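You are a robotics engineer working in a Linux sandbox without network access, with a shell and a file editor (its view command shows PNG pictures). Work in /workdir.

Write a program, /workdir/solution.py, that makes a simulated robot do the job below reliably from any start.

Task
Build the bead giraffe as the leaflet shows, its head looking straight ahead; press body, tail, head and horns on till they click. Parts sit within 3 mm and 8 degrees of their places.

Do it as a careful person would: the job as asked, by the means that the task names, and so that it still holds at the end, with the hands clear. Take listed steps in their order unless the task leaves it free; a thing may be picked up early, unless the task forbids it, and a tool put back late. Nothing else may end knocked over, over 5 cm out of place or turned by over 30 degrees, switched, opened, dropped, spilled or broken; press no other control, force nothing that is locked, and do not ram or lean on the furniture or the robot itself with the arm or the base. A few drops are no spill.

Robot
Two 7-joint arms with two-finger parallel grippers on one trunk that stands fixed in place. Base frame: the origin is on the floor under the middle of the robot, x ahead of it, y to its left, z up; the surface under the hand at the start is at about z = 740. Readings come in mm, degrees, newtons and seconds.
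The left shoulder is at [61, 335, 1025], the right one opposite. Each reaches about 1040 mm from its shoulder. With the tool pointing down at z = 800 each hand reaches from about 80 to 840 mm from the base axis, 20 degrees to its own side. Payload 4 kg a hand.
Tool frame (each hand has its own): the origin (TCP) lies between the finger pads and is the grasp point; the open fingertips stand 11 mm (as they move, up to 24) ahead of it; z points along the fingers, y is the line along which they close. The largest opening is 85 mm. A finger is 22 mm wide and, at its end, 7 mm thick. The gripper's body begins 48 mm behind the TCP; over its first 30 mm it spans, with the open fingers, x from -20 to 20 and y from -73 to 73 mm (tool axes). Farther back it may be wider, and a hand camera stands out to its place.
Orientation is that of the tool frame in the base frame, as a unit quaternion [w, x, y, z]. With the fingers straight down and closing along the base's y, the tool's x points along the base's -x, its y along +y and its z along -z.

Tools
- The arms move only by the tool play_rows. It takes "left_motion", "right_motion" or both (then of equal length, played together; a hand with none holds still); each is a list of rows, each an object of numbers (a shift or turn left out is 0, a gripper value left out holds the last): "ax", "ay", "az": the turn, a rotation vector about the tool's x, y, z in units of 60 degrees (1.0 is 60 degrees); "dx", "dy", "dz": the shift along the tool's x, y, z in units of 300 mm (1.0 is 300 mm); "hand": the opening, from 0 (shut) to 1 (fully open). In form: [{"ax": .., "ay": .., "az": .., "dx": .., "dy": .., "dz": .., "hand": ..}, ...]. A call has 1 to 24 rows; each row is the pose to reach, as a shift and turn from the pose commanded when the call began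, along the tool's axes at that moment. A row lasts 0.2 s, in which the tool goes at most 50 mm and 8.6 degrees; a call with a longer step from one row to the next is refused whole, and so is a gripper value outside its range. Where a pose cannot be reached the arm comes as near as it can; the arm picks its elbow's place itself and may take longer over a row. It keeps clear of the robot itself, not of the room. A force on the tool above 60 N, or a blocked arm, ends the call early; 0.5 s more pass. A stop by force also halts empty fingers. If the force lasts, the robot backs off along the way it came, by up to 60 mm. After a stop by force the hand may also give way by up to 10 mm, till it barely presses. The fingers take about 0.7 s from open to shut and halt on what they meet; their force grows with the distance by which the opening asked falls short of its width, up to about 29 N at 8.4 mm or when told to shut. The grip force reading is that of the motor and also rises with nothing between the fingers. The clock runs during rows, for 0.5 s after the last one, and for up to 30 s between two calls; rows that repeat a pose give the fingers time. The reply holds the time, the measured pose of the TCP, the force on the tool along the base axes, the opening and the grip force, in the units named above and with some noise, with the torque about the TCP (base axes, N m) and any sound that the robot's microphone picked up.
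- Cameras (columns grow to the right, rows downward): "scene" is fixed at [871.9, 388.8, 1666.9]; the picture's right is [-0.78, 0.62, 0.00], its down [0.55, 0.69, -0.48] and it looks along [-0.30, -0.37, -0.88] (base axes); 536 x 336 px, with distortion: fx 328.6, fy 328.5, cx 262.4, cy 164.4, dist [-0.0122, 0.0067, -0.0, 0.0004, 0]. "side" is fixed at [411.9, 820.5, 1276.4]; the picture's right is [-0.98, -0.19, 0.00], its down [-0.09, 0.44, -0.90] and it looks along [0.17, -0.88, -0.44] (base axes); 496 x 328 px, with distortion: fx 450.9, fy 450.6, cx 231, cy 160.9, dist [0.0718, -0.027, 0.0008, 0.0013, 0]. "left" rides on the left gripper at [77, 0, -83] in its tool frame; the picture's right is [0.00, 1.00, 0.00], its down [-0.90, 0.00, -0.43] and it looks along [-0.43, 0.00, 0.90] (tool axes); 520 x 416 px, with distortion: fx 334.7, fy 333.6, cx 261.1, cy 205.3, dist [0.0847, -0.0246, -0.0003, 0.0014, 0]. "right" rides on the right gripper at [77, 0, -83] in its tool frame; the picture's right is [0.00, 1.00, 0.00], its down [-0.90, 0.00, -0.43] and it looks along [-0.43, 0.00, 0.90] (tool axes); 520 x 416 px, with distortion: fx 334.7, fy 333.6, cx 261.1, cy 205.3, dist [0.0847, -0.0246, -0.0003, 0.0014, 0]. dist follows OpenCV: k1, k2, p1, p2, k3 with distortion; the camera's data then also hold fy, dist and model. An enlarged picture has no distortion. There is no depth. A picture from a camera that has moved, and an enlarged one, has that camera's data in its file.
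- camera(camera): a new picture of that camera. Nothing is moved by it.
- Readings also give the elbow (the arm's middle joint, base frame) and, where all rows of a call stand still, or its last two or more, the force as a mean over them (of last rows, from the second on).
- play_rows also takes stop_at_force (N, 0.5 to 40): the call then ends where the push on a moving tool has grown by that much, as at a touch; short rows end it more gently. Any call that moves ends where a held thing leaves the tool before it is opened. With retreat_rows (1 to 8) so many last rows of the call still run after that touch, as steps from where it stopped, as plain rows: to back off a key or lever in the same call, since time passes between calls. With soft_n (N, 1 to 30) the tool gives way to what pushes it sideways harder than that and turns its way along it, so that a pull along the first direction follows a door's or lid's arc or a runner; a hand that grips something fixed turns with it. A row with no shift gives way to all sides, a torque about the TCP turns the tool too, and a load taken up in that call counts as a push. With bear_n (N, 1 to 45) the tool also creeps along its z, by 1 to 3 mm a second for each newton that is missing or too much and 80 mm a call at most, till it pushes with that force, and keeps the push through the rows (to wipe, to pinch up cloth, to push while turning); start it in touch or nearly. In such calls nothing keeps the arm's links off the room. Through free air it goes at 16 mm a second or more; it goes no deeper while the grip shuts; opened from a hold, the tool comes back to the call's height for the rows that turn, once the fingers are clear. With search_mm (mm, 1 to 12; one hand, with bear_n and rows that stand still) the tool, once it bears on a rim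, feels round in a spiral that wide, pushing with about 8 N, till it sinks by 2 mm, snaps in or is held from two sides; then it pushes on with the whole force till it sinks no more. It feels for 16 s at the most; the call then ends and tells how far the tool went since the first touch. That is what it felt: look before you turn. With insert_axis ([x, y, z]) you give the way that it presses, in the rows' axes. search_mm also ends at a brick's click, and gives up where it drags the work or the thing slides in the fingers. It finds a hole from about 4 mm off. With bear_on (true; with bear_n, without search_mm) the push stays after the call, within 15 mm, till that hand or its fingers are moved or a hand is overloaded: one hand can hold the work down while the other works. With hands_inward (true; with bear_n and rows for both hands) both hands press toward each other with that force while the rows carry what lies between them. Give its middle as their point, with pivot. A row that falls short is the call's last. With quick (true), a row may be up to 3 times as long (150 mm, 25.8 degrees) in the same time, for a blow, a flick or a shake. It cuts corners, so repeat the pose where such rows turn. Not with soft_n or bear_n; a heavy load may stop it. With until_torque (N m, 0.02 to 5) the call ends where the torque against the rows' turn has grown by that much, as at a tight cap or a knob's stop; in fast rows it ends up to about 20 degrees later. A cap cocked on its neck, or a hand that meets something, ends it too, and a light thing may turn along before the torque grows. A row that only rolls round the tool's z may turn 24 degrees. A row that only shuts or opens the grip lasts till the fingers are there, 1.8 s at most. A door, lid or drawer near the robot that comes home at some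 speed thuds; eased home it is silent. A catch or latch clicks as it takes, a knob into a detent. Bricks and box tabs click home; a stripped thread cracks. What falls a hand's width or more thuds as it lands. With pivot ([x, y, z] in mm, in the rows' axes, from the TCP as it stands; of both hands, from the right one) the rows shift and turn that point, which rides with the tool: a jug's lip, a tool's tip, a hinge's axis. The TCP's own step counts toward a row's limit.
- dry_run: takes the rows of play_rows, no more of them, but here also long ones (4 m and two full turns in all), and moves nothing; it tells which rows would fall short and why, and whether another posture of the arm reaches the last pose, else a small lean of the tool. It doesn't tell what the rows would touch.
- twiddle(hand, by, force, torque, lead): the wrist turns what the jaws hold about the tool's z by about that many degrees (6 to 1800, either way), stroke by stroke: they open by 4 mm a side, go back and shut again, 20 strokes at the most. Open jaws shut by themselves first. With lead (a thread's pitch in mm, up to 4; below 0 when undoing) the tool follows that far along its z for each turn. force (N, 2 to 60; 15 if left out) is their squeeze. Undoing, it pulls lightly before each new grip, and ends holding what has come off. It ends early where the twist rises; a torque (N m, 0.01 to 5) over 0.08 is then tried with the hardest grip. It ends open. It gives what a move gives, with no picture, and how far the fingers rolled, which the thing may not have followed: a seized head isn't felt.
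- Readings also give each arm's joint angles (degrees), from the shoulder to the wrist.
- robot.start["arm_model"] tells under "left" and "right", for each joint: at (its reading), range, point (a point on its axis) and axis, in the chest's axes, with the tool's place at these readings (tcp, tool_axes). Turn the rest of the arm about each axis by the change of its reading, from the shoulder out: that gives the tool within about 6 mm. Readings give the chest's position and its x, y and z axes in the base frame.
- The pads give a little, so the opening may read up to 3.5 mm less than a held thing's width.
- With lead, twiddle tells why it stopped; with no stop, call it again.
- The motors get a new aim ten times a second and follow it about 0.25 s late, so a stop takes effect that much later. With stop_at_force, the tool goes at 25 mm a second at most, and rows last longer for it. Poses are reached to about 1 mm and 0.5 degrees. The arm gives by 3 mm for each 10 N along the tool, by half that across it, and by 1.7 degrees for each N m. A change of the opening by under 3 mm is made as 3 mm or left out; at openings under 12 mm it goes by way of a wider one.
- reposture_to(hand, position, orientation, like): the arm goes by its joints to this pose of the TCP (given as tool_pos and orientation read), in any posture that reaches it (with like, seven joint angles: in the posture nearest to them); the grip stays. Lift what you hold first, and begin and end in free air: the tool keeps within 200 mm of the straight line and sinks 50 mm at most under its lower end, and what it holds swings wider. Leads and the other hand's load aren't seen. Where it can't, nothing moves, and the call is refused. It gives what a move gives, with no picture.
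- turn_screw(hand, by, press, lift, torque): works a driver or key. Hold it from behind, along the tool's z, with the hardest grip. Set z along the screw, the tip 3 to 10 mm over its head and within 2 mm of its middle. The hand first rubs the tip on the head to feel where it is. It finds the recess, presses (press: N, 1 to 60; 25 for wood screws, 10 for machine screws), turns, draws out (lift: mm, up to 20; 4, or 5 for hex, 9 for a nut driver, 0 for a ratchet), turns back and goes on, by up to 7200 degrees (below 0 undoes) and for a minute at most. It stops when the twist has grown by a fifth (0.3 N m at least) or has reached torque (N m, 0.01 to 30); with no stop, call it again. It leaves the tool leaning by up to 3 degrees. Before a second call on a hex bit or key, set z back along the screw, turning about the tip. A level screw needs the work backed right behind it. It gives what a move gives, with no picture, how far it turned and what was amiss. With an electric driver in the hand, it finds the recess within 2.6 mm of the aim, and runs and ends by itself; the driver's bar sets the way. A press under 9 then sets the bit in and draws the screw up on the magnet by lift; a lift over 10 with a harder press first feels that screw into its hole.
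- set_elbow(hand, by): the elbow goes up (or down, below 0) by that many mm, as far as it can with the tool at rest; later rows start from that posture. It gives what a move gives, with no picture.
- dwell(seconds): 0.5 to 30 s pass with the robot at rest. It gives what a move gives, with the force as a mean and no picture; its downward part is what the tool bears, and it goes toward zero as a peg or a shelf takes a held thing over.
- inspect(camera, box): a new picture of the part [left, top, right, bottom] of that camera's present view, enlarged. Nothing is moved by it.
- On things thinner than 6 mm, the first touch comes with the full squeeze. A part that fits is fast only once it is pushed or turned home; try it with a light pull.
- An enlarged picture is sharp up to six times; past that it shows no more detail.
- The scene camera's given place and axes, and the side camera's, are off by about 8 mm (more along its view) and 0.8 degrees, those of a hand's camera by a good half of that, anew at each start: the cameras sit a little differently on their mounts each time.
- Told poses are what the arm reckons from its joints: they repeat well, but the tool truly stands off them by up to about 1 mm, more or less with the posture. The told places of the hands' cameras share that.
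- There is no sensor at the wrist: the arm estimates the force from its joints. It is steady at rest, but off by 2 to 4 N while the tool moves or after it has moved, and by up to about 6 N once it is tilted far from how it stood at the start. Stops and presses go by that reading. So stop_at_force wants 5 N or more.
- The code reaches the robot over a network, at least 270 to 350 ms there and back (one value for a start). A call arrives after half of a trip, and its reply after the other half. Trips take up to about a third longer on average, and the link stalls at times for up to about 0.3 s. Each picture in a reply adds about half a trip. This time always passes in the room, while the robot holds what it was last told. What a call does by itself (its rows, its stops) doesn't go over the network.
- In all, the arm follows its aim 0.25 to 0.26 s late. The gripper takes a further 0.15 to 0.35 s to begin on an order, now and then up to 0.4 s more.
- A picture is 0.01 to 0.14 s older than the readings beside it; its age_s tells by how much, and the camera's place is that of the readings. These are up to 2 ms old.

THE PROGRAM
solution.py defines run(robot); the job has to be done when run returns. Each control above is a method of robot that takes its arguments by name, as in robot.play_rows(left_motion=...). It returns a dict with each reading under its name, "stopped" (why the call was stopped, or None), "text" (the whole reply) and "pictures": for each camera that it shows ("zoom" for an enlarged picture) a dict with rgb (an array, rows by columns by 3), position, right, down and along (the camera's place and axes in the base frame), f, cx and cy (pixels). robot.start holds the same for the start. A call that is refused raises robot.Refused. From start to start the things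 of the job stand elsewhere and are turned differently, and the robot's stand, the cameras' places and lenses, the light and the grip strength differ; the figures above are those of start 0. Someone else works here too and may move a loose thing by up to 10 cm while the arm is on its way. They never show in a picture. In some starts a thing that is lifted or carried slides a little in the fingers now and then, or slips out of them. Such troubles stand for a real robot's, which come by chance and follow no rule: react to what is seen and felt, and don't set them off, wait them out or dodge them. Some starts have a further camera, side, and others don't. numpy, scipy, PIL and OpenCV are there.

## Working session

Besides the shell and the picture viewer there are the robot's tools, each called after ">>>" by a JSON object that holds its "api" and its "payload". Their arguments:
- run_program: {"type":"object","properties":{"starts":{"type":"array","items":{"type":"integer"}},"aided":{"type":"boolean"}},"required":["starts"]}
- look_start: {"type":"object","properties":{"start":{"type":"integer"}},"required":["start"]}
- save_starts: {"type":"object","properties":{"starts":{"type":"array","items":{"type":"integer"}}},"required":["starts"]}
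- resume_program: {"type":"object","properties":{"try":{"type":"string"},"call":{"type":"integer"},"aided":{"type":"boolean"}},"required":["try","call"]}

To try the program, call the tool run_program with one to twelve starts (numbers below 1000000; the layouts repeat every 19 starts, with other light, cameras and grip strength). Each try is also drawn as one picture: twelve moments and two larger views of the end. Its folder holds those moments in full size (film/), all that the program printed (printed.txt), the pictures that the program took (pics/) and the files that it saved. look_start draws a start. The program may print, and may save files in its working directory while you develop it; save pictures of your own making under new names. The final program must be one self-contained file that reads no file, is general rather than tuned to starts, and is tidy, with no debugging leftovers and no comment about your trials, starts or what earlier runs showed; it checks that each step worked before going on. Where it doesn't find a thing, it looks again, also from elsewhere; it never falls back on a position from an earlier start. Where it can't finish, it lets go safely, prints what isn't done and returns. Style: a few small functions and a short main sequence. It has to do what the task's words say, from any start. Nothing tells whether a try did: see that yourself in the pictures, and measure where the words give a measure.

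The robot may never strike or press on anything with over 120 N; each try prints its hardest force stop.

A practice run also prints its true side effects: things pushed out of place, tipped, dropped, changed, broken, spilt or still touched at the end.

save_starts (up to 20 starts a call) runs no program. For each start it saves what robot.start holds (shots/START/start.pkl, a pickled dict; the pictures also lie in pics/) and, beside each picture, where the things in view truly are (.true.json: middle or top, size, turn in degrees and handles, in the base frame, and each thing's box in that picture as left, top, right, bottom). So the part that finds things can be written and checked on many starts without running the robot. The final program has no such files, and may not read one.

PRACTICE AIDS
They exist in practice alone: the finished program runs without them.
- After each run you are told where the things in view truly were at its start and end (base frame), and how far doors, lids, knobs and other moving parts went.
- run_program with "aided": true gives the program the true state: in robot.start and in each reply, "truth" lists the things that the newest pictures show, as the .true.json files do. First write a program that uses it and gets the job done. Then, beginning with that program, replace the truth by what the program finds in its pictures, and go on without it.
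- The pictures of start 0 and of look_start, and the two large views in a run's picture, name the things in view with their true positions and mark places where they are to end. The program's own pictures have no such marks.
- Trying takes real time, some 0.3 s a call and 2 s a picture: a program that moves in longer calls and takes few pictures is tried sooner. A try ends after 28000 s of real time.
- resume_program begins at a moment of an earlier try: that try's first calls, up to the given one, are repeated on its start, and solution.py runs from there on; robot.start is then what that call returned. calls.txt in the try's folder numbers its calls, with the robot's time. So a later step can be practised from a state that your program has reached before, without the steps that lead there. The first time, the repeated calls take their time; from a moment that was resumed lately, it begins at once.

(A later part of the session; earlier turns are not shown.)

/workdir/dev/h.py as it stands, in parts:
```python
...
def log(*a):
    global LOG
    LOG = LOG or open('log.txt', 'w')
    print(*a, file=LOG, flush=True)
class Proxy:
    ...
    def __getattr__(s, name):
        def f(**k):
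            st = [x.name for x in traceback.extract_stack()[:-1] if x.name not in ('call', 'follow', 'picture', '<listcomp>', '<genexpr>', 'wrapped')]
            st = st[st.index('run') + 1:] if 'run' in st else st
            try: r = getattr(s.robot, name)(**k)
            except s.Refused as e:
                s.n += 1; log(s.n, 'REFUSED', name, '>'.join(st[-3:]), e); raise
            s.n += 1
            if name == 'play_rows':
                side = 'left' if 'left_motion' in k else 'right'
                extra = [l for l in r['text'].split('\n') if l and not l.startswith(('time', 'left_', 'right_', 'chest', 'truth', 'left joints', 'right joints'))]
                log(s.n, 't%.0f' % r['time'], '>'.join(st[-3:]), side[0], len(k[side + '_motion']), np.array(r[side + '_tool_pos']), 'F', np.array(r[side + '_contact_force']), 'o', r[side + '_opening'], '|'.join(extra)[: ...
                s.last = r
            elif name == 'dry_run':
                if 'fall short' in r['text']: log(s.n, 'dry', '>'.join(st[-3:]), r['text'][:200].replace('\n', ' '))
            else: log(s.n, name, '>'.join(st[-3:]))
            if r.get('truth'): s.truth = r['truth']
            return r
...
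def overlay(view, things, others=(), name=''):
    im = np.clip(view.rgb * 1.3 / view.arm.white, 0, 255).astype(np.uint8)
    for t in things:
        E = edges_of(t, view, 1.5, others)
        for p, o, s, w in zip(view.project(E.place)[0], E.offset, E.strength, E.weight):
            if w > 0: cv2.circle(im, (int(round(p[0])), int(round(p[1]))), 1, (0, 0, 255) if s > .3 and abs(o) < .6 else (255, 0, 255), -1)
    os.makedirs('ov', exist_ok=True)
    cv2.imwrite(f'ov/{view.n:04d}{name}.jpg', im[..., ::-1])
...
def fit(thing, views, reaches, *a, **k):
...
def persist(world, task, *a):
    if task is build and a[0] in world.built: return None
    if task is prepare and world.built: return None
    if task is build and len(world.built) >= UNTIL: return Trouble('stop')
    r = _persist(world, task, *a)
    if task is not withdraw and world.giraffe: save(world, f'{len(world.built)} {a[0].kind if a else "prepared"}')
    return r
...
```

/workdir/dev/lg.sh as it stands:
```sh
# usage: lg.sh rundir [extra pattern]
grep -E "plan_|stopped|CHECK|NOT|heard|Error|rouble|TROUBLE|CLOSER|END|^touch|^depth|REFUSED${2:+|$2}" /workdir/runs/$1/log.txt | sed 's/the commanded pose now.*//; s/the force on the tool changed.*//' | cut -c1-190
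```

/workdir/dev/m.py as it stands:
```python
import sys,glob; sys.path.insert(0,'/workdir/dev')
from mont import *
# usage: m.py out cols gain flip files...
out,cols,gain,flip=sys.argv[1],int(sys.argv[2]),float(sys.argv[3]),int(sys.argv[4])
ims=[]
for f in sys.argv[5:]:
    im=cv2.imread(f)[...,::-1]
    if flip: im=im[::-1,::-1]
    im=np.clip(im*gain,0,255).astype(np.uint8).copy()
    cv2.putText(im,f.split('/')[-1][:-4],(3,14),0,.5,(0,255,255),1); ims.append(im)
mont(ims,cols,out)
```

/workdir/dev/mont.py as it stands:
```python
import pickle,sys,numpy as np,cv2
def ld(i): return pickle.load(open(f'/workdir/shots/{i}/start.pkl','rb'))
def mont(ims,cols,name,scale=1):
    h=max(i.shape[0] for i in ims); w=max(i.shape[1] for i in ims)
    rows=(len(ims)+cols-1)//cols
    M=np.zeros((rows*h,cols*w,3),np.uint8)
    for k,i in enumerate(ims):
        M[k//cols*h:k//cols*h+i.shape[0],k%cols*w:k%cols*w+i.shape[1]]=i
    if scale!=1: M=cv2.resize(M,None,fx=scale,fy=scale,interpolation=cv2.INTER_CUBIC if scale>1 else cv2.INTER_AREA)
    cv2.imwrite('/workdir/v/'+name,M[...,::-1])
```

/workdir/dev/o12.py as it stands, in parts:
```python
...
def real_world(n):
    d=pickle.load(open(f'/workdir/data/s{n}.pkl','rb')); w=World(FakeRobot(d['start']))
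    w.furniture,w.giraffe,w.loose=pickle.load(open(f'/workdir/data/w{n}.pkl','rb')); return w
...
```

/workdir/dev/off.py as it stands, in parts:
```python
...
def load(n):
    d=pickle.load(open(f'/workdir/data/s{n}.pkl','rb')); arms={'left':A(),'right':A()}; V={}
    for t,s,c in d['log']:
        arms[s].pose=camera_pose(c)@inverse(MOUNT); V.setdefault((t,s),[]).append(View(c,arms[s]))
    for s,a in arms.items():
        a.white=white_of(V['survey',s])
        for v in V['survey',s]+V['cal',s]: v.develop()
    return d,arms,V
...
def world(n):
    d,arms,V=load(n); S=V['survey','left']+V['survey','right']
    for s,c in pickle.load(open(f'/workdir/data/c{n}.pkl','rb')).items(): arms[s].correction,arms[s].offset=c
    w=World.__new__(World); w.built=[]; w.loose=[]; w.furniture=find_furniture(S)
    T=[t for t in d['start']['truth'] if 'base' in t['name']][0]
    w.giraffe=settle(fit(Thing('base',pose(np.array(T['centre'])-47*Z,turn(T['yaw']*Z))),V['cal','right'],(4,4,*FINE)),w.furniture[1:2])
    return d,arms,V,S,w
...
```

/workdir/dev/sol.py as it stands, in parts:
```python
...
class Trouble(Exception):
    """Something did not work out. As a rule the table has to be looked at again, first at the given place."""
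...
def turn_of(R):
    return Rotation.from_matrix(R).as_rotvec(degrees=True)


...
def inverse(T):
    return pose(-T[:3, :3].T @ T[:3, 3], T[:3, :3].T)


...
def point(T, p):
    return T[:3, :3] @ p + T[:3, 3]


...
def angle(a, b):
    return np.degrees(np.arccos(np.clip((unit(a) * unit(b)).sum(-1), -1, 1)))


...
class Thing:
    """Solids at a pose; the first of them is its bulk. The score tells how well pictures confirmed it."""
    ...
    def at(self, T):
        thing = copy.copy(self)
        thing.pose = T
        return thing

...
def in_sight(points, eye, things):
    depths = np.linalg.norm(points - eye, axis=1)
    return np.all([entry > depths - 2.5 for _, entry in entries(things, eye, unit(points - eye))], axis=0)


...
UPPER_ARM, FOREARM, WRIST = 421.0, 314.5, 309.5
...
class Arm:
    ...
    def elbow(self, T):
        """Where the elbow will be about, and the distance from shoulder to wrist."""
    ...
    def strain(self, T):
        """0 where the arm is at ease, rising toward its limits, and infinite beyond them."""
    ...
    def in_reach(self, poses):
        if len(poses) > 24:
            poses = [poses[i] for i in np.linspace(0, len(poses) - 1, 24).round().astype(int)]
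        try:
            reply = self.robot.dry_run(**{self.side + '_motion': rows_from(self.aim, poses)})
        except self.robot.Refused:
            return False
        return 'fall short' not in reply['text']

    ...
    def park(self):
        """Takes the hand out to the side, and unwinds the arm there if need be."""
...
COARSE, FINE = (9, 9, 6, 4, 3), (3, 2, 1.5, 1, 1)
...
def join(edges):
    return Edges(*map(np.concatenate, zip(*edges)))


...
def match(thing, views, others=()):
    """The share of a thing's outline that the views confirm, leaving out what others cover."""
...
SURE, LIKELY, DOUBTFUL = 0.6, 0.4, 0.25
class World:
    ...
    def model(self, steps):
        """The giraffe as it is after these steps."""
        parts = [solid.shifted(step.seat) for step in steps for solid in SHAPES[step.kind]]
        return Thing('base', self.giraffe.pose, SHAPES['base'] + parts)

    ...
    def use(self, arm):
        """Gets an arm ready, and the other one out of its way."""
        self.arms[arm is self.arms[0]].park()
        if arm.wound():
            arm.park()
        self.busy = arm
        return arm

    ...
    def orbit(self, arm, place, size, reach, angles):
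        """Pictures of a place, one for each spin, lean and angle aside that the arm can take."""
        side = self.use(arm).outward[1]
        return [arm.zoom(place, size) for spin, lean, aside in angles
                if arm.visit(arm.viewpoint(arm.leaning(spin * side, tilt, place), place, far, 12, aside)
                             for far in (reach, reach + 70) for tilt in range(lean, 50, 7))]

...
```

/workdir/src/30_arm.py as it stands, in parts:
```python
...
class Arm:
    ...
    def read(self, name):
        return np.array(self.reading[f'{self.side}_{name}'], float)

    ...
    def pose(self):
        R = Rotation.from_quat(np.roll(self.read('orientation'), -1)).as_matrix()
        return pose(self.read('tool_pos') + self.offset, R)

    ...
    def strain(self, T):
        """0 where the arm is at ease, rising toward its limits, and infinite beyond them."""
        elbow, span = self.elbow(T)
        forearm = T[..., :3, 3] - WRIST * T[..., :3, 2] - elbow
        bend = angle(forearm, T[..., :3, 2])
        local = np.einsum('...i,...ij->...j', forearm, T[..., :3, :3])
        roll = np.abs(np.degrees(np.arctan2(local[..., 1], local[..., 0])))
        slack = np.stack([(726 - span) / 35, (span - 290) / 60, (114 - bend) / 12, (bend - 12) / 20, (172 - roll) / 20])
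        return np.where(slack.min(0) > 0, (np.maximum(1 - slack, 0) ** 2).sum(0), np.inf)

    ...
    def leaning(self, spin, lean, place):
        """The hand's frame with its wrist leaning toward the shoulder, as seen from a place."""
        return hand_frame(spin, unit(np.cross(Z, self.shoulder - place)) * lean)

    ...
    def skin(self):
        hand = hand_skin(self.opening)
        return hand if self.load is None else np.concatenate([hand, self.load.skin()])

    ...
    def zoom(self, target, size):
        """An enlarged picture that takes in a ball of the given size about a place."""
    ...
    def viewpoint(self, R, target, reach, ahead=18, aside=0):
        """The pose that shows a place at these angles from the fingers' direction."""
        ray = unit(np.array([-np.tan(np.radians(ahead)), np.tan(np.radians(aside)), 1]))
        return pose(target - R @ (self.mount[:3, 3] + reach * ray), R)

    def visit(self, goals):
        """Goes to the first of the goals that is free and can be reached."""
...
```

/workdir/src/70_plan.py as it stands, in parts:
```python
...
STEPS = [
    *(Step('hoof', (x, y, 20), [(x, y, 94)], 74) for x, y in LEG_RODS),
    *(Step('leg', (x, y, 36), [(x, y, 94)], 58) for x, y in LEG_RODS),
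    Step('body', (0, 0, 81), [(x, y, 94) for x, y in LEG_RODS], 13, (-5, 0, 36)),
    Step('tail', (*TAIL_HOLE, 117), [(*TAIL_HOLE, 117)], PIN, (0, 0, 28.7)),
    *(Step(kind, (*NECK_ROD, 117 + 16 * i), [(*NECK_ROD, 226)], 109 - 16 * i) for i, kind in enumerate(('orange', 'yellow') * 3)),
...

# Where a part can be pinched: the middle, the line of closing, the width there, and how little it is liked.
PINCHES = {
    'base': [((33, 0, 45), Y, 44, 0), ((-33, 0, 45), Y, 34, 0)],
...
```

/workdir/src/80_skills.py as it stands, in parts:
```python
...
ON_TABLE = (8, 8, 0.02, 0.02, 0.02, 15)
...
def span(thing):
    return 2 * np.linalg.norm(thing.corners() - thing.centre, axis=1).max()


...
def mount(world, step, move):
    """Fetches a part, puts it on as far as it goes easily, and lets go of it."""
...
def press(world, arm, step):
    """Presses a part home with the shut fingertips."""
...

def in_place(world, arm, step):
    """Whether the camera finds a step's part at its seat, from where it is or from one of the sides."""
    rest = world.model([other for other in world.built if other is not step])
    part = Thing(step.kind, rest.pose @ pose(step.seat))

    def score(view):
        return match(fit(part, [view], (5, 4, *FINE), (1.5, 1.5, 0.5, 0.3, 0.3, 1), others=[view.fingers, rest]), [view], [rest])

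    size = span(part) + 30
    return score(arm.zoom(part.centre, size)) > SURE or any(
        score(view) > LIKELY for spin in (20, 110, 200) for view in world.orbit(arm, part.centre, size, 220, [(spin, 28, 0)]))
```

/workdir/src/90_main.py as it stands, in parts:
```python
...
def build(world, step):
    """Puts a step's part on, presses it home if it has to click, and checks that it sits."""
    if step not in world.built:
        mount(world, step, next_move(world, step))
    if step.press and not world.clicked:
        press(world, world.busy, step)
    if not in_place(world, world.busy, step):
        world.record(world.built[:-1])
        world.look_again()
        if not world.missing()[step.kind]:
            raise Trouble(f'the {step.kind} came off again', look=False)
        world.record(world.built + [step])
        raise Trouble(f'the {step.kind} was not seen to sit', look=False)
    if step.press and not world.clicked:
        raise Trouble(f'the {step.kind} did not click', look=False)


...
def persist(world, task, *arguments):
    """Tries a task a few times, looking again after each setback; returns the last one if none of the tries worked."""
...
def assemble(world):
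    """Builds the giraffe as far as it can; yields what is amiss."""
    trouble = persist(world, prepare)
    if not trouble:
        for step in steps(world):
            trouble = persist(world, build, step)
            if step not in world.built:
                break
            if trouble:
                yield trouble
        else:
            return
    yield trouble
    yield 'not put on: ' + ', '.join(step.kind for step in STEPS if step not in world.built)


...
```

```bash
cd /workdir
cd dev; cat > o16.py <<'E'
from o12 import *
import re, collections
w=real_world(11); out=pickle.load(open('/workdir/runs/024_start11/probe.pkl','rb'))
C=collections.Counter()
for side,T,st,texts in out:
    arm=w.arms[side=='right']; ok=bool(texts) and 'fall short' not in texts[-1]
    st=float(arm.strain(T))
    cls='inf' if not np.isfinite(st) else '0' if st==0 else '<.3' if st<.3 else '>.3'
    C[cls,ok if texts else 'noroute']+=1
    if np.isfinite(st) and not ok and texts:
        wr=T[:3,3]-WRIST*T[:3,2]; e,sp=arm.elbow(T)
        print(side[0],'st%.1f'%st,T[:3,3].round(),'wrist',wr.round(),'lean%.0f'%angle(T[:3,2],-Z),'span%.0f'%sp,'|',re.sub(r'\(1 is at the shoulder\)|.*fall short: |another posture of the arm','',texts[0].split('\n')[0])[:110])
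print(sorted(C.items(),key=str))
E
python3 o16.py
```

```text
r st0.1 [ 457.  270. 1016.] wrist [ 152.  320. 1001.] lean93 span663 | row 6 (row 6: the arm would meet the other arm; short by 46.0 mm and 9.0 degrees; no clear posture reaches the
l st0.0 [ 350. -257.  975.] wrist [  53. -169.  987.] lean88 span506 | row 5 (row 5: the arm would meet the robot's body; short by 96.0 mm and 16.0 degrees;  reaches the last pose)
[(('0', False), 1), (('0', True), 268), (('<.3', False), 1), (('<.3', True), 92), (('>.3', True), 84), (('inf', False), 127), (('inf', True), 53)]
```

```bash
cd /workdir; python3 - <<'E'
def sub(f,a,b):
    p='src/'+f; s=open(p).read(); assert s.count(a)==1,(f,a,s.count(a)); open(p,'w').write(s.replace(a,b))
sub('30_arm.py','''        forearm = T[..., :3, 3] - WRIST * T[..., :3, 2] - elbow
        bend = angle(forearm, T[..., :3, 2])
        local = np.einsum('...i,...ij->...j', forearm, T[..., :3, :3])
        roll = np.abs(np.degrees(np.arctan2(local[..., 1], local[..., 0])))
        slack = np.stack([(726 - span) / 35, (span - 290) / 60, (114 - bend) / 12, (bend - 12) / 20, (172 - roll) / 20])
''','''        wrist = T[..., :3, 3] - WRIST * T[..., :3, 2]
        bend = angle(wrist - elbow, T[..., :3, 2])
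        local = np.einsum('...i,...ij->...j', wrist - elbow, T[..., :3, :3])
        roll = np.abs(np.degrees(np.arctan2(local[..., 1], local[..., 0])))
        slack = np.stack([(726 - span) / 35, (span - 290) / 60, (114 - bend) / 12, (bend - 12) / 20, (172 - roll) / 20,
                          (wrist[..., 0] - 100) / 90])
''')
s=open('src/80_skills.py').read()
a=s.index('def in_place')
s=s[:a]+'''def viewpoints(arm, part, rest):
    """Poses from which the hand's camera sees a part past the rest of the giraffe, the best first."""
    def cost(T):
        eye = point(T, arm.mount[:3, 3])
        return arm.strain(T) + abs(angle(eye - part.centre, Z) - 40) / 100 - in_sight(part.skin()[:, :3], eye, [rest]).mean()

    frames = [arm.leaning(spin, lean, part.centre) for spin in range(0, 360, 45) for lean in (0, 20, 40)]
    return sorted((arm.viewpoint(R, part.centre, 230, 12) for R in frames), key=cost)


def in_place(world, arm, step):
    """Whether the camera finds a step's part at its seat, from where it is or from elsewhere."""
    rest = world.model([other for other in world.built if other is not step])
    part = Thing(step.kind, rest.pose @ pose(step.seat))

    def seen():
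        view = arm.zoom(part.centre, span(part) + 30)
        found = fit(part, [view], (5, 4, *FINE), (1.5, 1.5, 0.5, 0.3, 0.3, 1), others=[view.fingers, rest])
        return match(found, [view], [rest]) > 0.35

    places = iter(viewpoints(world.use(arm), part, rest))
    return seen() or any(arm.visit(places) and seen() for _ in range(3))


def head_turn(world):
    """By how many degrees the head looks aside."""
    body, seat = world.model(STEPS[:STEPS.index(HEAD)]), pose(HEAD.seat)
    head = Thing('head', body.pose @ seat)
    views = world.orbit(world.busy, head.centre - 60 * Z, 200, 290, [(20, 14, 0), (110, 14, 0), (200, 14, 0)])
    body = fit(body, views, COARSE + FINE, ON_TABLE, others=[head])
    head = fit(head.at(body.pose @ seat), views, COARSE + FINE, (2, 2, 1, 0.1, 0.1, 15), others=[body])
    log('HEAD', len(views), match(body, views, [head]), match(head, views), inverse(body.pose @ seat)[:3] @ head.pose[:, 3], turn_of((inverse(body.pose) @ head.pose)[:3, :3]))
    for view in views: overlay(view, [body, head])
    if len(views) < 2 or match(head, views) < LIKELY:
        raise Trouble('the head was not seen well')
    return turn_of((inverse(body.pose) @ head.pose)[:3, :3])[2]
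'''
open('src/80_skills.py','w').write(s)
sub('70_plan.py','''
# Where a part can be pinched''','''HEAD = STEPS[-3]

# Where a part can be pinched''')
sub('90_main.py','''        else:
            return
    yield trouble''','''        else:
            yield persist(world, head_turn)
            return
    yield trouble''')
sub('80_skills.py',"places = iter(viewpoints(world.use(arm), part, rest))","places = iter(viewpoints(arm, part, rest))")
sub('90_main.py','''        press(world, world.busy, step)
    if not in_place(world, world.busy, step):''','''        press(world, world.busy, step)
    if not in_place(world, world.busy, step):''')
s=open('dev/h.py').read()
s=s.replace("    if task is not withdraw and world.giraffe:","    if task in (build, prepare) and world.giraffe:")
s=s.replace("            else: log(s.n, name, '>'.join(st[-3:]))","            else: log(s.n, name, '>'.join(st[-3:]), r['text'][:0])")
open('dev/h.py','w').write(s)
s=open('dev/lg.sh').read().replace('|REFUSED','|REFUSED|^HEAD|reposture'); open('dev/lg.sh','w').write(s)
E
sed -n 1,12p src/70_plan.py | head -0; grep -n "HEAD = " -B4 -A3 src/70_plan.py; bash dev/mk.sh; cd dev; time bash all.sh o12.py
```

```text
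12-    *(Step(kind, (*NECK_ROD, 117 + 16 * i), [(*NECK_ROD, 226)], 109 - 16 * i) for i, kind in enumerate(('orange', 'yellow') * 3)),
13-    Step('head', (*HEAD_SEAT, 213), [(*NECK_ROD, 226)], 13, (*NECK_SOCKET, 28)),
14-    *(Step('horn', (*HEAD_SEAT + xy, 241), [(*HEAD_SEAT + xy, 241)], PIN, (0, 0, 22.8)) for xy in HORN_HOLES),
15-]
16:HEAD = STEPS[-3]
17-
18-# Where a part can be pinched: the middle, the line of closing, the width there, and how little it is liked.
19-PINCHES = {
1800 lines
0 | t11 | SHIFT body l c1.9 w6 lean40/50 b13 | SHIFT orange l c0.5 w24 lean12/10 b26 | SHIFT block r c0.3 w40 lean0/0 b36
1 | t20 | base r c0.9 w34 lean4/0 b37 by 37 4 | SHIFT body r c1.5 w6 lean40/50 b66 | SHIFT horn r c0.9 w12 lean0/0 b120 | horn l c6.8 w12 lean0/90 b121 t2
2 | t25 | SHIFT leg l c2.2 w18 lean26/70 b29 | SHIFT body l c2.1 w6 lean30/60 b75 | SHIFT yellow r c0.4 w24 lean11/10 b45 | SHIFT orange r c0.5 w24 lean13/10 b26 | SHIFT yellow r c0.9 w24 lean20/20 b145 | SHIFT yellow l c1.8 w24 lean70/20 b55 | SHIFT horn r c1.7 w32 lean0/0 b87
3 | t36 | base r c2.1 w34 lean0/0 b37 by 113 6 | SHIFT body r c1.9 w6 lean40/50 b13 | SHIFT leg l c2.1 w18 lean40/70 b27 | SHIFT yellow l c0.5 w24 lean16/10 b25
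4 | t125 | base l c1.0 w44 lean3/0 b17 by 43 9 | SHIFT body l c2.1 w6 lean50/40 b58 | SHIFT horn r c0.5 w12 lean0/0 b48 | SHIFT block r c1.2 w40 lean2/2 b27 | SHIFT orange r c0.4 w24 lean11/10 b45
5 | t11 | base l c0.5 w34 lean4/0 b37 by 18 0 | SHIFT body r c1.8 w6 lean30/60 b19 | SHIFT head r c0.6 w35 lean5/0 b33 | SHIFT horn r c1.8 w32 lean1/0 b87 | horn r c5.5 w12 lean10/80 b39 t2
6 | t12 | SHIFT hoof l c2.2 w21 lean30/60 b22 | TROUBLE no leg is in sight | SHIFT body l c0.9 w36 lean30/30 b82 | SHIFT body l c1.4 w6 lean50/40 b10 | TROUBLE no head is in sight
7 | t22 | SHIFT body l c2.4 w6 lean60/30 b51 | SHIFT leg l c2.1 w18 lean40/50 b76 | SHIFT head r c1.8 w35 lean40/40 b70 | SHIFT block r c0.2 w40 lean0/0 b36
8 | t18 | SHIFT hoof r c2.2 w21 lean30/60 b22 | SHIFT leg l c2.9 w18 lean25/70 b29 | SHIFT body l c2.1 w6 lean40/50 b66 | SHIFT yellow r c0.5 w24 lean16/10 b44 | TROUBLE no horn is in sight
9 | t7 | SHIFT body l c2.7 w6 lean0/90 b38
10 | t15 | TROUBLE no leg is in sight | SHIFT body l c1.2 w36 lean10/10 b82 | SHIFT body r c1.4 w6 lean50/40 b11 | SHIFT orange l c2.1 w24 lean29/60 b20 | SHIFT head r c1.3 w35 lean30/30 b9 | SHIFT block r c0.7 w40 lean2/2 b43
11 | t92 | base l c1.4 w44 lean17/20 b2 by 69 4 | SHIFT hoof r c2.2 w21 lean30/60 b22 | SHIFT body r c2.1 w6 lean50/40 b58 | SHIFT orange l c0.5 w24 lean18/10 b25 | SHIFT horn r c0.7 w12 lean1/0 b48
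12 | t18 | base r c1.6 w44 lean3/0 b37 by 67 9 | SHIFT head r c0.9 w35 lean10/10 b26 | SHIFT block r c1.0 w40 lean0/0 b36 | SHIFT body r c4.2 w6 lean10/100 b39
13 | t23 | SHIFT hoof r c2.1 w21 lean30/60 b22 | SHIFT block r c0.6 w40 lean3/3 b43
14 | t7 | SHIFT hoof r c0.5 w21 lean16/10 b45 | SHIFT body l c1.8 w6 lean36/40 b58 | TROUBLE no horn is in sight
15 | t9 | SHIFT body l c0.6 w36 lean0/0 b81 | SHIFT body r c1.4 w6 lean50/40 b11 | SHIFT orange r c0.5 w24 lean13/10 b25
16 | t21 | SHIFT hoof r c0.5 w21 lean19/10 b27 | SHIFT leg l c2.9 w18 lean22/80 b34 | SHIFT orange l c0.4 w24 lean16/10 b25 | SHIFT horn r c2.1 w12 lean1/0 b48
17 | t14 | SHIFT hoof l c0.5 w21 lean14/10 b45 | TROUBLE no leg is in sight | SHIFT head r c0.7 w35 lean10/10 b42 | SHIFT body r c4.1 w6 lean50/40 b50 | SHIFT orange l c2.0 w24 lean40/50 b12 | horn r c3.1 w12 lean1/90 b46 t0
18 | t7 | SHIFT body r c2.4 w6 lean20/70 b25 | SHIFT orange r c0.5 w24 lean17/10 b25 | TROUBLE no orange is in sight
real	4m47.464s
user	7m26.969s
sys	0m1.684s
```

>>> {"api": "run_program", "payload": {"starts": [20,22,23,25,26,30]}}

```text
start 20: the program ran to its end; ended at 1527 s after 755 calls; force stops 0; side effects: none; picture: runs/025_start20/film.png
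truly, at the start (base frame, mm): giraffe base middle [432.0, -129.0, 791.0], turned -86.0 degrees; hoof bead middle [503.0, -3.0, 754.0], turned -144.0 degrees; leg bead middle [736.0, -21.0, 768.0], turned 139.0 degrees; hoof bead middle [560.0, 18.0, 754.0], turned 24.0 degrees; leg bead middle [614.0, -64.0, 768.0], turned 172.0 degrees; hoof bead middle [345.0, 84.0, 748.0], turned 26.0 degrees; leg bead middle [637.0, 49.0, 768.0], turned -15.0 degrees; hoof bead middle [528.0, 128.0, 754.0], turned 56.0 degrees; leg bead middle [689.0, -134.0, 768.0], turned 162.0 degrees; neck bead middle [462.0, 74.0, 754.0], turned -162.0 degrees; neck bead middle [399.0, -280.0, 748.0], turned 139.0 degrees; neck bead middle [556.0, -230.0, 754.0], turned -90.0 degrees; neck bead middle [556.0, -288.0, 754.0], turned -90.0 degrees; neck bead middle [726.0, -80.0, 754.0], turned -125.0 degrees; neck bead middle [681.0, -268.0, 754.0], turned 10.0 degrees; giraffe body middle [579.0, -136.0, 773.0], turned -104.0 degrees
truly, at the end (base frame, mm): giraffe base middle [399.0, -121.0, 787.0], turned -90.0 degrees; hoof bead middle [418.0, -154.0, 768.0], turned 82.0 degrees; leg bead middle [384.0, -88.0, 798.0], turned -71.0 degrees; hoof bead middle [380.0, -154.0, 768.0], turned 37.0 degrees; leg bead middle [417.0, -154.0, 798.0], turned -143.0 degrees; hoof bead middle [413.0, -88.0, 768.0], turned -28.0 degrees; leg bead middle [413.0, -87.0, 798.0], turned 107.0 degrees; hoof bead middle [385.0, -88.0, 768.0], turned 55.0 degrees; leg bead middle [379.0, -154.0, 798.0], turned 54.0 degrees; neck bead middle [399.0, -154.0, 898.0], turned -35.0 degrees; neck bead middle [398.0, -153.0, 882.0], turned -140.0 degrees; neck bead middle [399.0, -154.0, 866.0], turned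 -116.0 degrees; neck bead middle [399.0, -154.0, 914.0], turned -54.0 degrees; neck bead middle [399.0, -154.0, 930.0], turned -57.0 degrees; neck bead middle [398.0, -154.0, 946.0], turned -21.0 degrees; giraffe body middle [399.0, -121.0, 894.0], turned -90.0 degrees
The giraffe is built.

start 22: the program ran to its end; ended at 1646 s after 810 calls; force stops 0; side effects: none; picture: runs/025_start22/film.png
truly, at the start (base frame, mm): giraffe base middle [532.0, -15.0, 793.0], turned -174.0 degrees; hoof bead middle [588.0, 114.0, 754.0], turned 43.0 degrees; leg bead middle [733.0, 23.0, 768.0], turned -33.0 degrees; hoof bead middle [538.0, 125.0, 754.0], turned -70.0 degrees; leg bead middle [641.0, 32.0, 768.0], turned 73.0 degrees; hoof bead middle [592.0, -130.0, 754.0], turned 179.0 degrees; leg bead middle [780.0, 149.0, 768.0], turned -59.0 degrees; hoof bead middle [496.0, 120.0, 748.0], turned -162.0 degrees; leg bead middle [831.0, 14.0, 755.0], turned -131.0 degrees; neck bead middle [522.0, -167.0, 754.0], turned 1.0 degrees; neck bead middle [620.0, -239.0, 754.0], turned -55.0 degrees; neck bead middle [452.0, -259.0, 748.0], turned 73.0 degrees; neck bead middle [502.0, -101.0, 751.0], turned 30.0 degrees; neck bead middle [647.0, -163.0, 754.0], turned 5.0 degrees; neck bead middle [779.0, -223.0, 754.0], turned 90.0 degrees; giraffe body middle [741.0, -22.0, 773.0], turned -130.0 degrees
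truly, at the end (base frame, mm): giraffe base middle [419.0, 2.0, 787.0], turned -180.0 degrees; hoof bead middle [452.0, -12.0, 768.0], turned -63.0 degrees; leg bead middle [386.0, 20.0, 798.0], turned -156.0 degrees; hoof bead middle [386.0, 21.0, 768.0], turned 147.0 degrees; leg bead middle [386.0, -17.0, 798.0], turned 37.0 degrees; hoof bead middle [451.0, 16.0, 768.0], turned 170.0 degrees; leg bead middle [451.0, -13.0, 798.0], turned 79.0 degrees; hoof bead middle [386.0, -17.0, 768.0], turned 55.0 degrees; leg bead middle [452.0, 15.0, 798.0], turned -154.0 degrees; neck bead middle [386.0, 2.0, 866.0], turned -113.0 degrees; neck bead middle [386.0, 2.0, 882.0], turned 120.0 degrees; neck bead middle [386.0, 1.0, 898.0], turned -93.0 degrees; neck bead middle [386.0, 2.0, 946.0], turned -77.0 degrees; neck bead middle [386.0, 2.0, 930.0], turned 2.0 degrees; neck bead middle [386.0, 2.0, 914.0], turned 44.0 degrees; giraffe body middle [419.0, 2.0, 894.0], turned 180.0 degrees
The giraffe is built.

start 23: the program ran to its end; ended at 1654 s after 815 calls; force stops 0; side effects: none; picture: runs/025_start23/film.png
truly, at the start (base frame, mm): giraffe base middle [462.0, 98.0, 791.0], turned 36.0 degrees; hoof bead middle [576.0, 35.0, 754.0], turned -68.0 degrees; leg bead middle [782.0, 84.0, 768.0], turned -101.0 degrees; hoof bead middle [476.0, 270.0, 748.0], turned 53.0 degrees; leg bead middle [799.0, 310.0, 768.0], turned 42.0 degrees; hoof bead middle [583.0, 133.0, 754.0], turned 143.0 degrees; leg bead middle [783.0, 268.0, 768.0], turned -64.0 degrees; hoof bead middle [597.0, 341.0, 754.0], turned 176.0 degrees; leg bead middle [633.0, 224.0, 768.0], turned -76.0 degrees; neck bead middle [560.0, 234.0, 754.0],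 turned 173.0 degrees; neck bead middle [363.0, -43.0, 748.0], turned -12.0 degrees; neck bead middle [501.0, -12.0, 751.0], turned -169.0 degrees; neck bead middle [615.0, 39.0, 754.0], turned -94.0 degrees; neck bead middle [734.0, 257.0, 754.0], turned 167.0 degrees; neck bead middle [672.0, 159.0, 754.0], turned 177.0 degrees; giraffe body middle [764.0, 165.0, 773.0], turned -178.0 degrees
truly, at the end (base frame, mm): giraffe base middle [423.0, 99.0, 787.0], turned 31.0 degrees; hoof bead middle [461.0, 99.0, 768.0], turned 175.0 degrees; leg bead middle [402.0, 70.0, 798.0], turned 102.0 degrees; hoof bead middle [388.0, 94.0, 768.0], turned -71.0 degrees; leg bead middle [388.0, 94.0, 798.0], turned -129.0 degrees; hoof bead middle [442.0, 132.0, 768.0], turned -13.0 degrees; leg bead middle [461.0, 99.0, 798.0], turned 133.0 degrees; hoof bead middle [402.0, 70.0, 768.0], turned -149.0 degrees; leg bead middle [442.0, 132.0, 798.0], turned 98.0 degrees; neck bead middle [451.0, 115.0, 866.0], turned 0.0 degrees; neck bead middle [452.0, 116.0, 882.0], turned 50.0 degrees; neck bead middle [452.0, 116.0, 930.0], turned 49.0 degrees; neck bead middle [452.0, 116.0, 914.0], turned -10.0 degrees; neck bead middle [452.0, 115.0, 898.0], turned 106.0 degrees; neck bead middle [452.0, 116.0, 946.0], turned -94.0 degrees; giraffe body middle [423.0, 99.0, 894.0], turned 31.0 degrees
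The giraffe is built.

start 25: the program ran to its end; ended at 1787 s after 914 calls; force stops 0; side effects: none; picture: runs/025_start25/film.png
truly, at the start (base frame, mm): giraffe base middle [635.0, -45.0, 793.0], turned -90.0 degrees; hoof bead middle [534.0, -144.0, 748.0], turned 114.0 degrees; leg bead middle [795.0, -137.0, 768.0], turned -69.0 degrees; hoof bead middle [497.0, -29.0, 748.0], turned 108.0 degrees; leg bead middle [739.0, 94.0, 768.0], turned 121.0 degrees; hoof bead middle [672.0, -178.0, 754.0], turned 85.0 degrees; leg bead middle [859.0, 126.0, 768.0], turned -164.0 degrees; hoof bead middle [545.0, 27.0, 750.0], turned 100.0 degrees; leg bead middle [716.0, 52.0, 768.0], turned -122.0 degrees; neck bead middle [640.0, 53.0, 754.0], turned -84.0 degrees; neck bead middle [427.0, -157.0, 748.0], turned 138.0 degrees; neck bead middle [591.0, -154.0, 754.0], turned 31.0 degrees; neck bead middle [612.0, -229.0, 754.0], turned 113.0 degrees; neck bead middle [753.0, -144.0, 754.0], turned -106.0 degrees; neck bead middle [767.0, -237.0, 754.0], turned 35.0 degrees; giraffe body middle [807.0, -37.0, 773.0], turned 138.0 degrees
truly, at the end (base frame, mm): giraffe base middle [637.0, -46.0, 793.0], turned -88.0 degrees; hoof bead middle [650.0, -13.0, 774.0], turned 0.0 degrees; leg bead middle [650.0, -13.0, 804.0], turned -46.0 degrees; hoof bead middle [619.0, -79.0, 774.0], turned 149.0 degrees; leg bead middle [619.0, -79.0, 804.0], turned 37.0 degrees; hoof bead middle [657.0, -78.0, 774.0], turned 60.0 degrees; leg bead middle [622.0, -14.0, 804.0], turned -68.0 degrees; hoof bead middle [623.0, -14.0, 774.0], turned -66.0 degrees; leg bead middle [658.0, -79.0, 804.0], turned -53.0 degrees; neck bead middle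 [638.0, -79.0, 872.0], turned -18.0 degrees; neck bead middle [638.0, -79.0, 952.0], turned -146.0 degrees; neck bead middle [638.0, -79.0, 904.0], turned 55.0 degrees; neck bead middle [638.0, -80.0, 888.0], turned 125.0 degrees; neck bead middle [639.0, -79.0, 936.0], turned -80.0 degrees; neck bead middle [638.0, -79.0, 920.0], turned 53.0 degrees; giraffe body middle [637.0, -46.0, 900.0], turned -88.0 degrees
The giraffe is built.

start 26: the program ran to its end; ended at 2088 s after 1159 calls; force stops 0; side effects: none; picture: runs/025_start26/film.png
truly, at the start (base frame, mm): giraffe base middle [585.0, 5.0, 793.0], turned -90.0 degrees; hoof bead middle [563.0, 224.0, 754.0], turned 38.0 degrees; leg bead middle [833.0, 5.0, 748.0], turned 93.0 degrees; hoof bead middle [378.0, 65.0, 748.0], turned -164.0 degrees; leg bead middle [753.0, 107.0, 768.0], turned -64.0 degrees; hoof bead middle [603.0, 203.0, 754.0], turned -86.0 degrees; leg bead middle [664.0, 107.0, 768.0], turned 160.0 degrees; hoof bead middle [531.0, -91.0, 754.0], turned -98.0 degrees; leg bead middle [675.0, 5.0, 768.0], turned 51.0 degrees; neck bead middle [436.0, 10.0, 748.0], turned 27.0 degrees; neck bead middle [437.0, 59.0, 748.0], turned 115.0 degrees; neck bead middle [553.0, 161.0, 754.0], turned 116.0 degrees; neck bead middle [466.0, -38.0, 748.0], turned -172.0 degrees; neck bead middle [730.0, -123.0, 754.0], turned 111.0 degrees; neck bead middle [791.0, -80.0, 754.0], turned 71.0 degrees; giraffe body middle [749.0, 71.0, 773.0], turned -151.0 degrees
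truly, at the end (base frame, mm): giraffe base middle [589.0, 62.0, 793.0], turned -91.0 degrees; hoof bead middle [569.0, 29.0, 774.0], turned -11.0 degrees; leg bead middle [576.0, 95.0, 804.0], turned -66.0 degrees; hoof bead middle [576.0, 95.0, 774.0], turned -9.0 degrees; leg bead middle [604.0, 94.0, 804.0], turned 167.0 degrees; hoof bead middle [607.0, 28.0, 774.0], turned -4.0 degrees; leg bead middle [607.0, 29.0, 804.0], turned -10.0 degrees; hoof bead middle [604.0, 94.0, 774.0], turned 67.0 degrees; leg bead middle [569.0, 29.0, 804.0], turned -65.0 degrees; neck bead middle [589.0, 29.0, 904.0], turned -168.0 degrees; neck bead middle [589.0, 29.0, 888.0], turned 77.0 degrees; neck bead middle [589.0, 29.0, 872.0], turned -125.0 degrees; neck bead middle [588.0, 29.0, 920.0], turned -9.0 degrees; neck bead middle [588.0, 29.0, 936.0], turned 144.0 degrees; neck bead middle [588.0, 29.0, 952.0], turned 167.0 degrees; giraffe body middle [589.0, 62.0, 900.0], turned -92.0 degrees
The giraffe is built.

start 30: the program ran to its end; ended at 2339 s after 1119 calls; force stops 0; side effects: gi horn0 is still touched; picture: runs/025_start30/film.png
truly, at the start (base frame, mm): giraffe base middle [487.0, 46.0, 792.0], turned -13.0 degrees; hoof bead middle [493.0, 197.0, 750.0], turned 99.0 degrees; leg bead middle [663.0, 178.0, 768.0], turned 1.0 degrees; hoof bead middle [471.0, -106.0, 748.0], turned 56.0 degrees; leg bead middle [745.0, 229.0, 768.0], turned 164.0 degrees; hoof bead middle [567.0, 217.0, 754.0], turned 48.0 degrees; leg bead middle [761.0, 165.0, 768.0], turned 163.0 degrees; hoof bead middle [617.0, -59.0, 754.0], turned -174.0 degrees; leg bead middle [714.0, 78.0, 768.0], turned -45.0 degrees; neck bead middle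 [503.0, -226.0, 751.0], turned -61.0 degrees; neck bead middle [363.0, -97.0, 748.0], turned -20.0 degrees; neck bead middle [597.0, -105.0, 754.0], turned -25.0 degrees; neck bead middle [538.0, -118.0, 754.0], turned -83.0 degrees; neck bead middle [654.0, 57.0, 754.0], turned 161.0 degrees; neck bead middle [672.0, 2.0, 754.0], turned -147.0 degrees; giraffe body middle [764.0, 77.0, 773.0], turned -16.0 degrees
truly, at the end (base frame, mm): giraffe base middle [416.0, 39.0, 787.0], turned -15.0 degrees; hoof bead middle [389.0, 61.0, 768.0], turned -69.0 degrees; leg bead middle [453.0, 48.0, 798.0], turned 156.0 degrees; hoof bead middle [453.0, 48.0, 768.0], turned 117.0 degrees; leg bead middle [388.0, 61.0, 798.0], turned 88.0 degrees; hoof bead middle [443.0, 12.0, 768.0], turned 55.0 degrees; leg bead middle [381.0, 34.0, 798.0], turned 143.0 degrees; hoof bead middle [381.0, 34.0, 768.0], turned -134.0 degrees; leg bead middle [443.0, 12.0, 798.0], turned -94.0 degrees; neck bead middle [448.0, 30.0, 930.0], turned 67.0 degrees; neck bead middle [448.0, 30.0, 882.0], turned 111.0 degrees; neck bead middle [448.0, 30.0, 866.0], turned -138.0 degrees; neck bead middle [448.0, 30.0, 914.0], turned -127.0 degrees; neck bead middle [448.0, 30.0, 898.0], turned 95.0 degrees; neck bead middle [448.0, 30.0, 946.0], turned 113.0 degrees; giraffe body middle [416.0, 39.0, 894.0], turned -16.0 degrees
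Not done: there is no way to set the horn down; Not done: not put on: horn; Not done: there is no way to set the horn down
```

```bash
cd /workdir; cat > dev/sm.sh <<'E'
# usage: sm.sh runprefix
for d in /workdir/runs/$1_*; do echo "== $(basename $d) $(grep END $d/log.txt) snaps $(grep -c 'heard.*snap' $d/log.txt) other: $(grep -o 'heard:[^|;]*' $d/log.txt | grep -v snap | sort | uniq -c | tr -s ' \n' ' ')"
grep -E "TROUBLE|^HEAD|REFUSED" $d/log.txt | cut -c1-150 | uniq -c | tr -s ' '
grep ^depth $d/log.txt | awk '$NF<4 || $2=="horn" || $2=="tail" {printf "%s%s%s%s ", $2,$3,$4,$NF}'; echo
grep "fit seen" $d/log.txt | awk '{split($3,a,"["); if ($NF<0.45) printf "%s %s; ", a[1], $NF}'; echo
done
E
bash dev/sm.sh 025
```

```text
== 025_start20 END real 1367 cpu 81 MB 246 snaps 5 other: 
 1 HEAD 3 0.5573531886863474 0.48474056370507934 [ 0.7 -0.1 1.4] [0. 0. 0.8]
tail(0,0)7.9 horn(0,0)-1.3 horn(0,0)7.9 horn(0,0)-4.0 horn(0,0)-3.2 horn(0.8,0)5.1 
yellow 0.37; 
== 025_start22 END real 1464 cpu 102 MB 251 snaps 5 other:  1 heard: thud 
 1 TROUBLE the body slipped
 1 TROUBLE the horn slipped
 1 HEAD 3 0.5246762169339285 0.49289596319613177 [0.1 0.4 1.6] [-0. -0. -0.3]
tail(0,0)-0.5 tail(0,0)7.9 head(0,0)-4.7 horn(0,0)-0.3 horn(0,0)7.3 horn(0,0)7.6 

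== 025_start23 END real 1539 cpu 175 MB 250 snaps 5 other:  1 heard: thud 
 1 TROUBLE the hoof slipped
 1 HEAD 3 0.6727981457262129 0.5565427022331654 [-0.4 -0.4 1.6] [ 0. -0. -0.3]
hoof(0,0)1.5 body(0,0)-2.0 tail(0,0)7.6 horn(0,0)0.2 horn(0,0)7.4 horn(0,0)-0.5 horn(0,0)0.1 horn(0.8,0)7.5 
hoof 0.44; 
== 025_start25 END real 1612 cpu 83 MB 251 snaps 5 other: 
 1 TROUBLE the fingers met something near the hoof
 1 TROUBLE the leg would not go on
 1 HEAD 3 0.6090785155193659 0.49124207093865524 [ 0.2 -0.6 1. ] [ 0. -0. -0.7]
leg(0,0)-0.2 leg(0,0)0.1 leg(0.8,0)0.3 leg(-0.8,0)-0.3 leg(0,0.9)0.5 leg(0,-0.9)-0.0 leg(1.6,0)0.9 leg(-1.6,0)-0.0 leg(0,0)0.7 tail(0,0)-0.9 tail(0,0)7.6 horn(0,0)6.5 horn(0,0)-1.5 horn(0,0)1.0 horn(0.8,0)7.6 
yellow 0.41; yellow 0.41; horn 0.44; 
== 025_start26 END real 1889 cpu 136 MB 250 snaps 5 other:  1 heard: thud, thud 
 1 TROUBLE the giraffe is not where it was
 1 TROUBLE the left arm fell short
 1 411 REFUSED reposture_to survey>use>park it found no way there; nothing moved
 1 451 REFUSED reposture_to survey>use>park it found no way there; nothing moved
 1 491 REFUSED reposture_to pick>use>park it found no way there; nothing moved
 1 585 REFUSED reposture_to pick>use>park it found no way there; nothing moved
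 1 TROUBLE the tail would not go on
 1 670 REFUSED reposture_to orbit>use>park it found no way there; nothing moved
 1 685 REFUSED reposture_to pick>use>park it found no way there; nothing moved
 1 725 REFUSED reposture_to pick>use>park it found no way there; nothing moved
 1 758 REFUSED reposture_to pick>use>park it found no way there; nothing moved
 1 808 REFUSED reposture_to pick>use>park it found no way there; nothing moved
 1 854 REFUSED reposture_to survey>use>park it found no way there; nothing moved
 1 894 REFUSED reposture_to survey>use>park it found no way there; nothing moved
 1 TROUBLE the yellow came off again
 1 HEAD 3 0.571653527884676 0.5046277564664954 [-0.1 -0.5 1.5] [0. 0. 0.2]
tail(0,0)1.0 tail(0,0)0.6 tail(0.8,0)0.1 tail(-0.8,0)0.5 tail(0,0.9)0.1 tail(0,-0.9)0.5 tail(1.6,0)0.3 tail(-1.6,0)0.6 tail(0,0)7.8 yellow(0,0)-1.4 horn(0,0)-1.8 horn(0,0)7.5 horn(0,0)6.3 
yellow 0.36; yellow 0.07; yellow 0.08; yellow 0.08; yellow 0.05; horn 0.43; 
== 025_start30 END real 2021 cpu 201 MB 250 snaps 4 other:  1 heard: thud 
 1 TROUBLE the hoof slipped
 1 TROUBLE the fingers met something near the hoof
 1 TROUBLE the horn was missed
 1 TROUBLE the horn has slid in the fingers
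 1 TROUBLE the horn came off again
 2 TROUBLE there is no way to the horn
 1 TROUBLE the horn has slid in the fingers
 7 TROUBLE there is no way to set the horn down
body(0,0)0.5 tail(0,0)8.4 horn(0,0)-1.4 horn(0,0)0.5 horn(0.8,0)8.1 horn(0,0)3.3 horn(0,0)3.9 horn(0.8,0)3.8 horn(-0.8,0)3.5 horn(0,0.9)0.5 horn(0,-0.9)2.0 horn(1.6,0)4.0 
yellow 0.41; horn 0.12; horn 0.01; horn 0.04; horn 0.02; 
```

View /workdir/runs/025_start20/film.png

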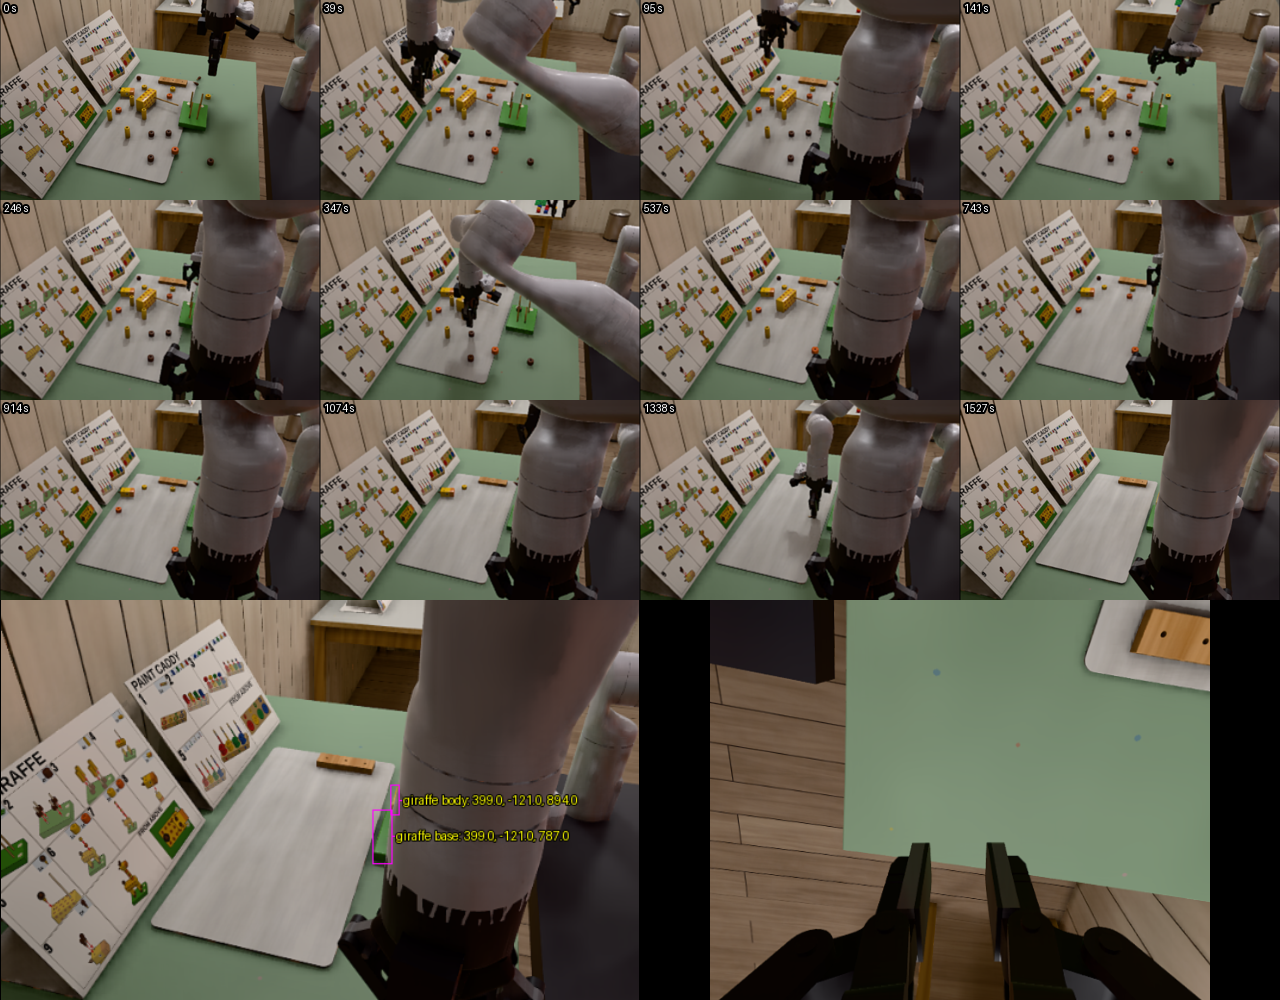

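```bash
cd /workdir; cat > dev/fin.sh <<'E'
# usage: fin.sh runprefix : the last two overlays of each start
cd /workdir; f=""; for d in runs/$1_*; do f="$f $(ls $d/ov/*.jpg | tail -3 | sed -n '1p;3p')"; done; python3 dev/m.py a.png 4 1 0 $f
E
bash dev/fin.sh 025
```

```text
(no output)
```

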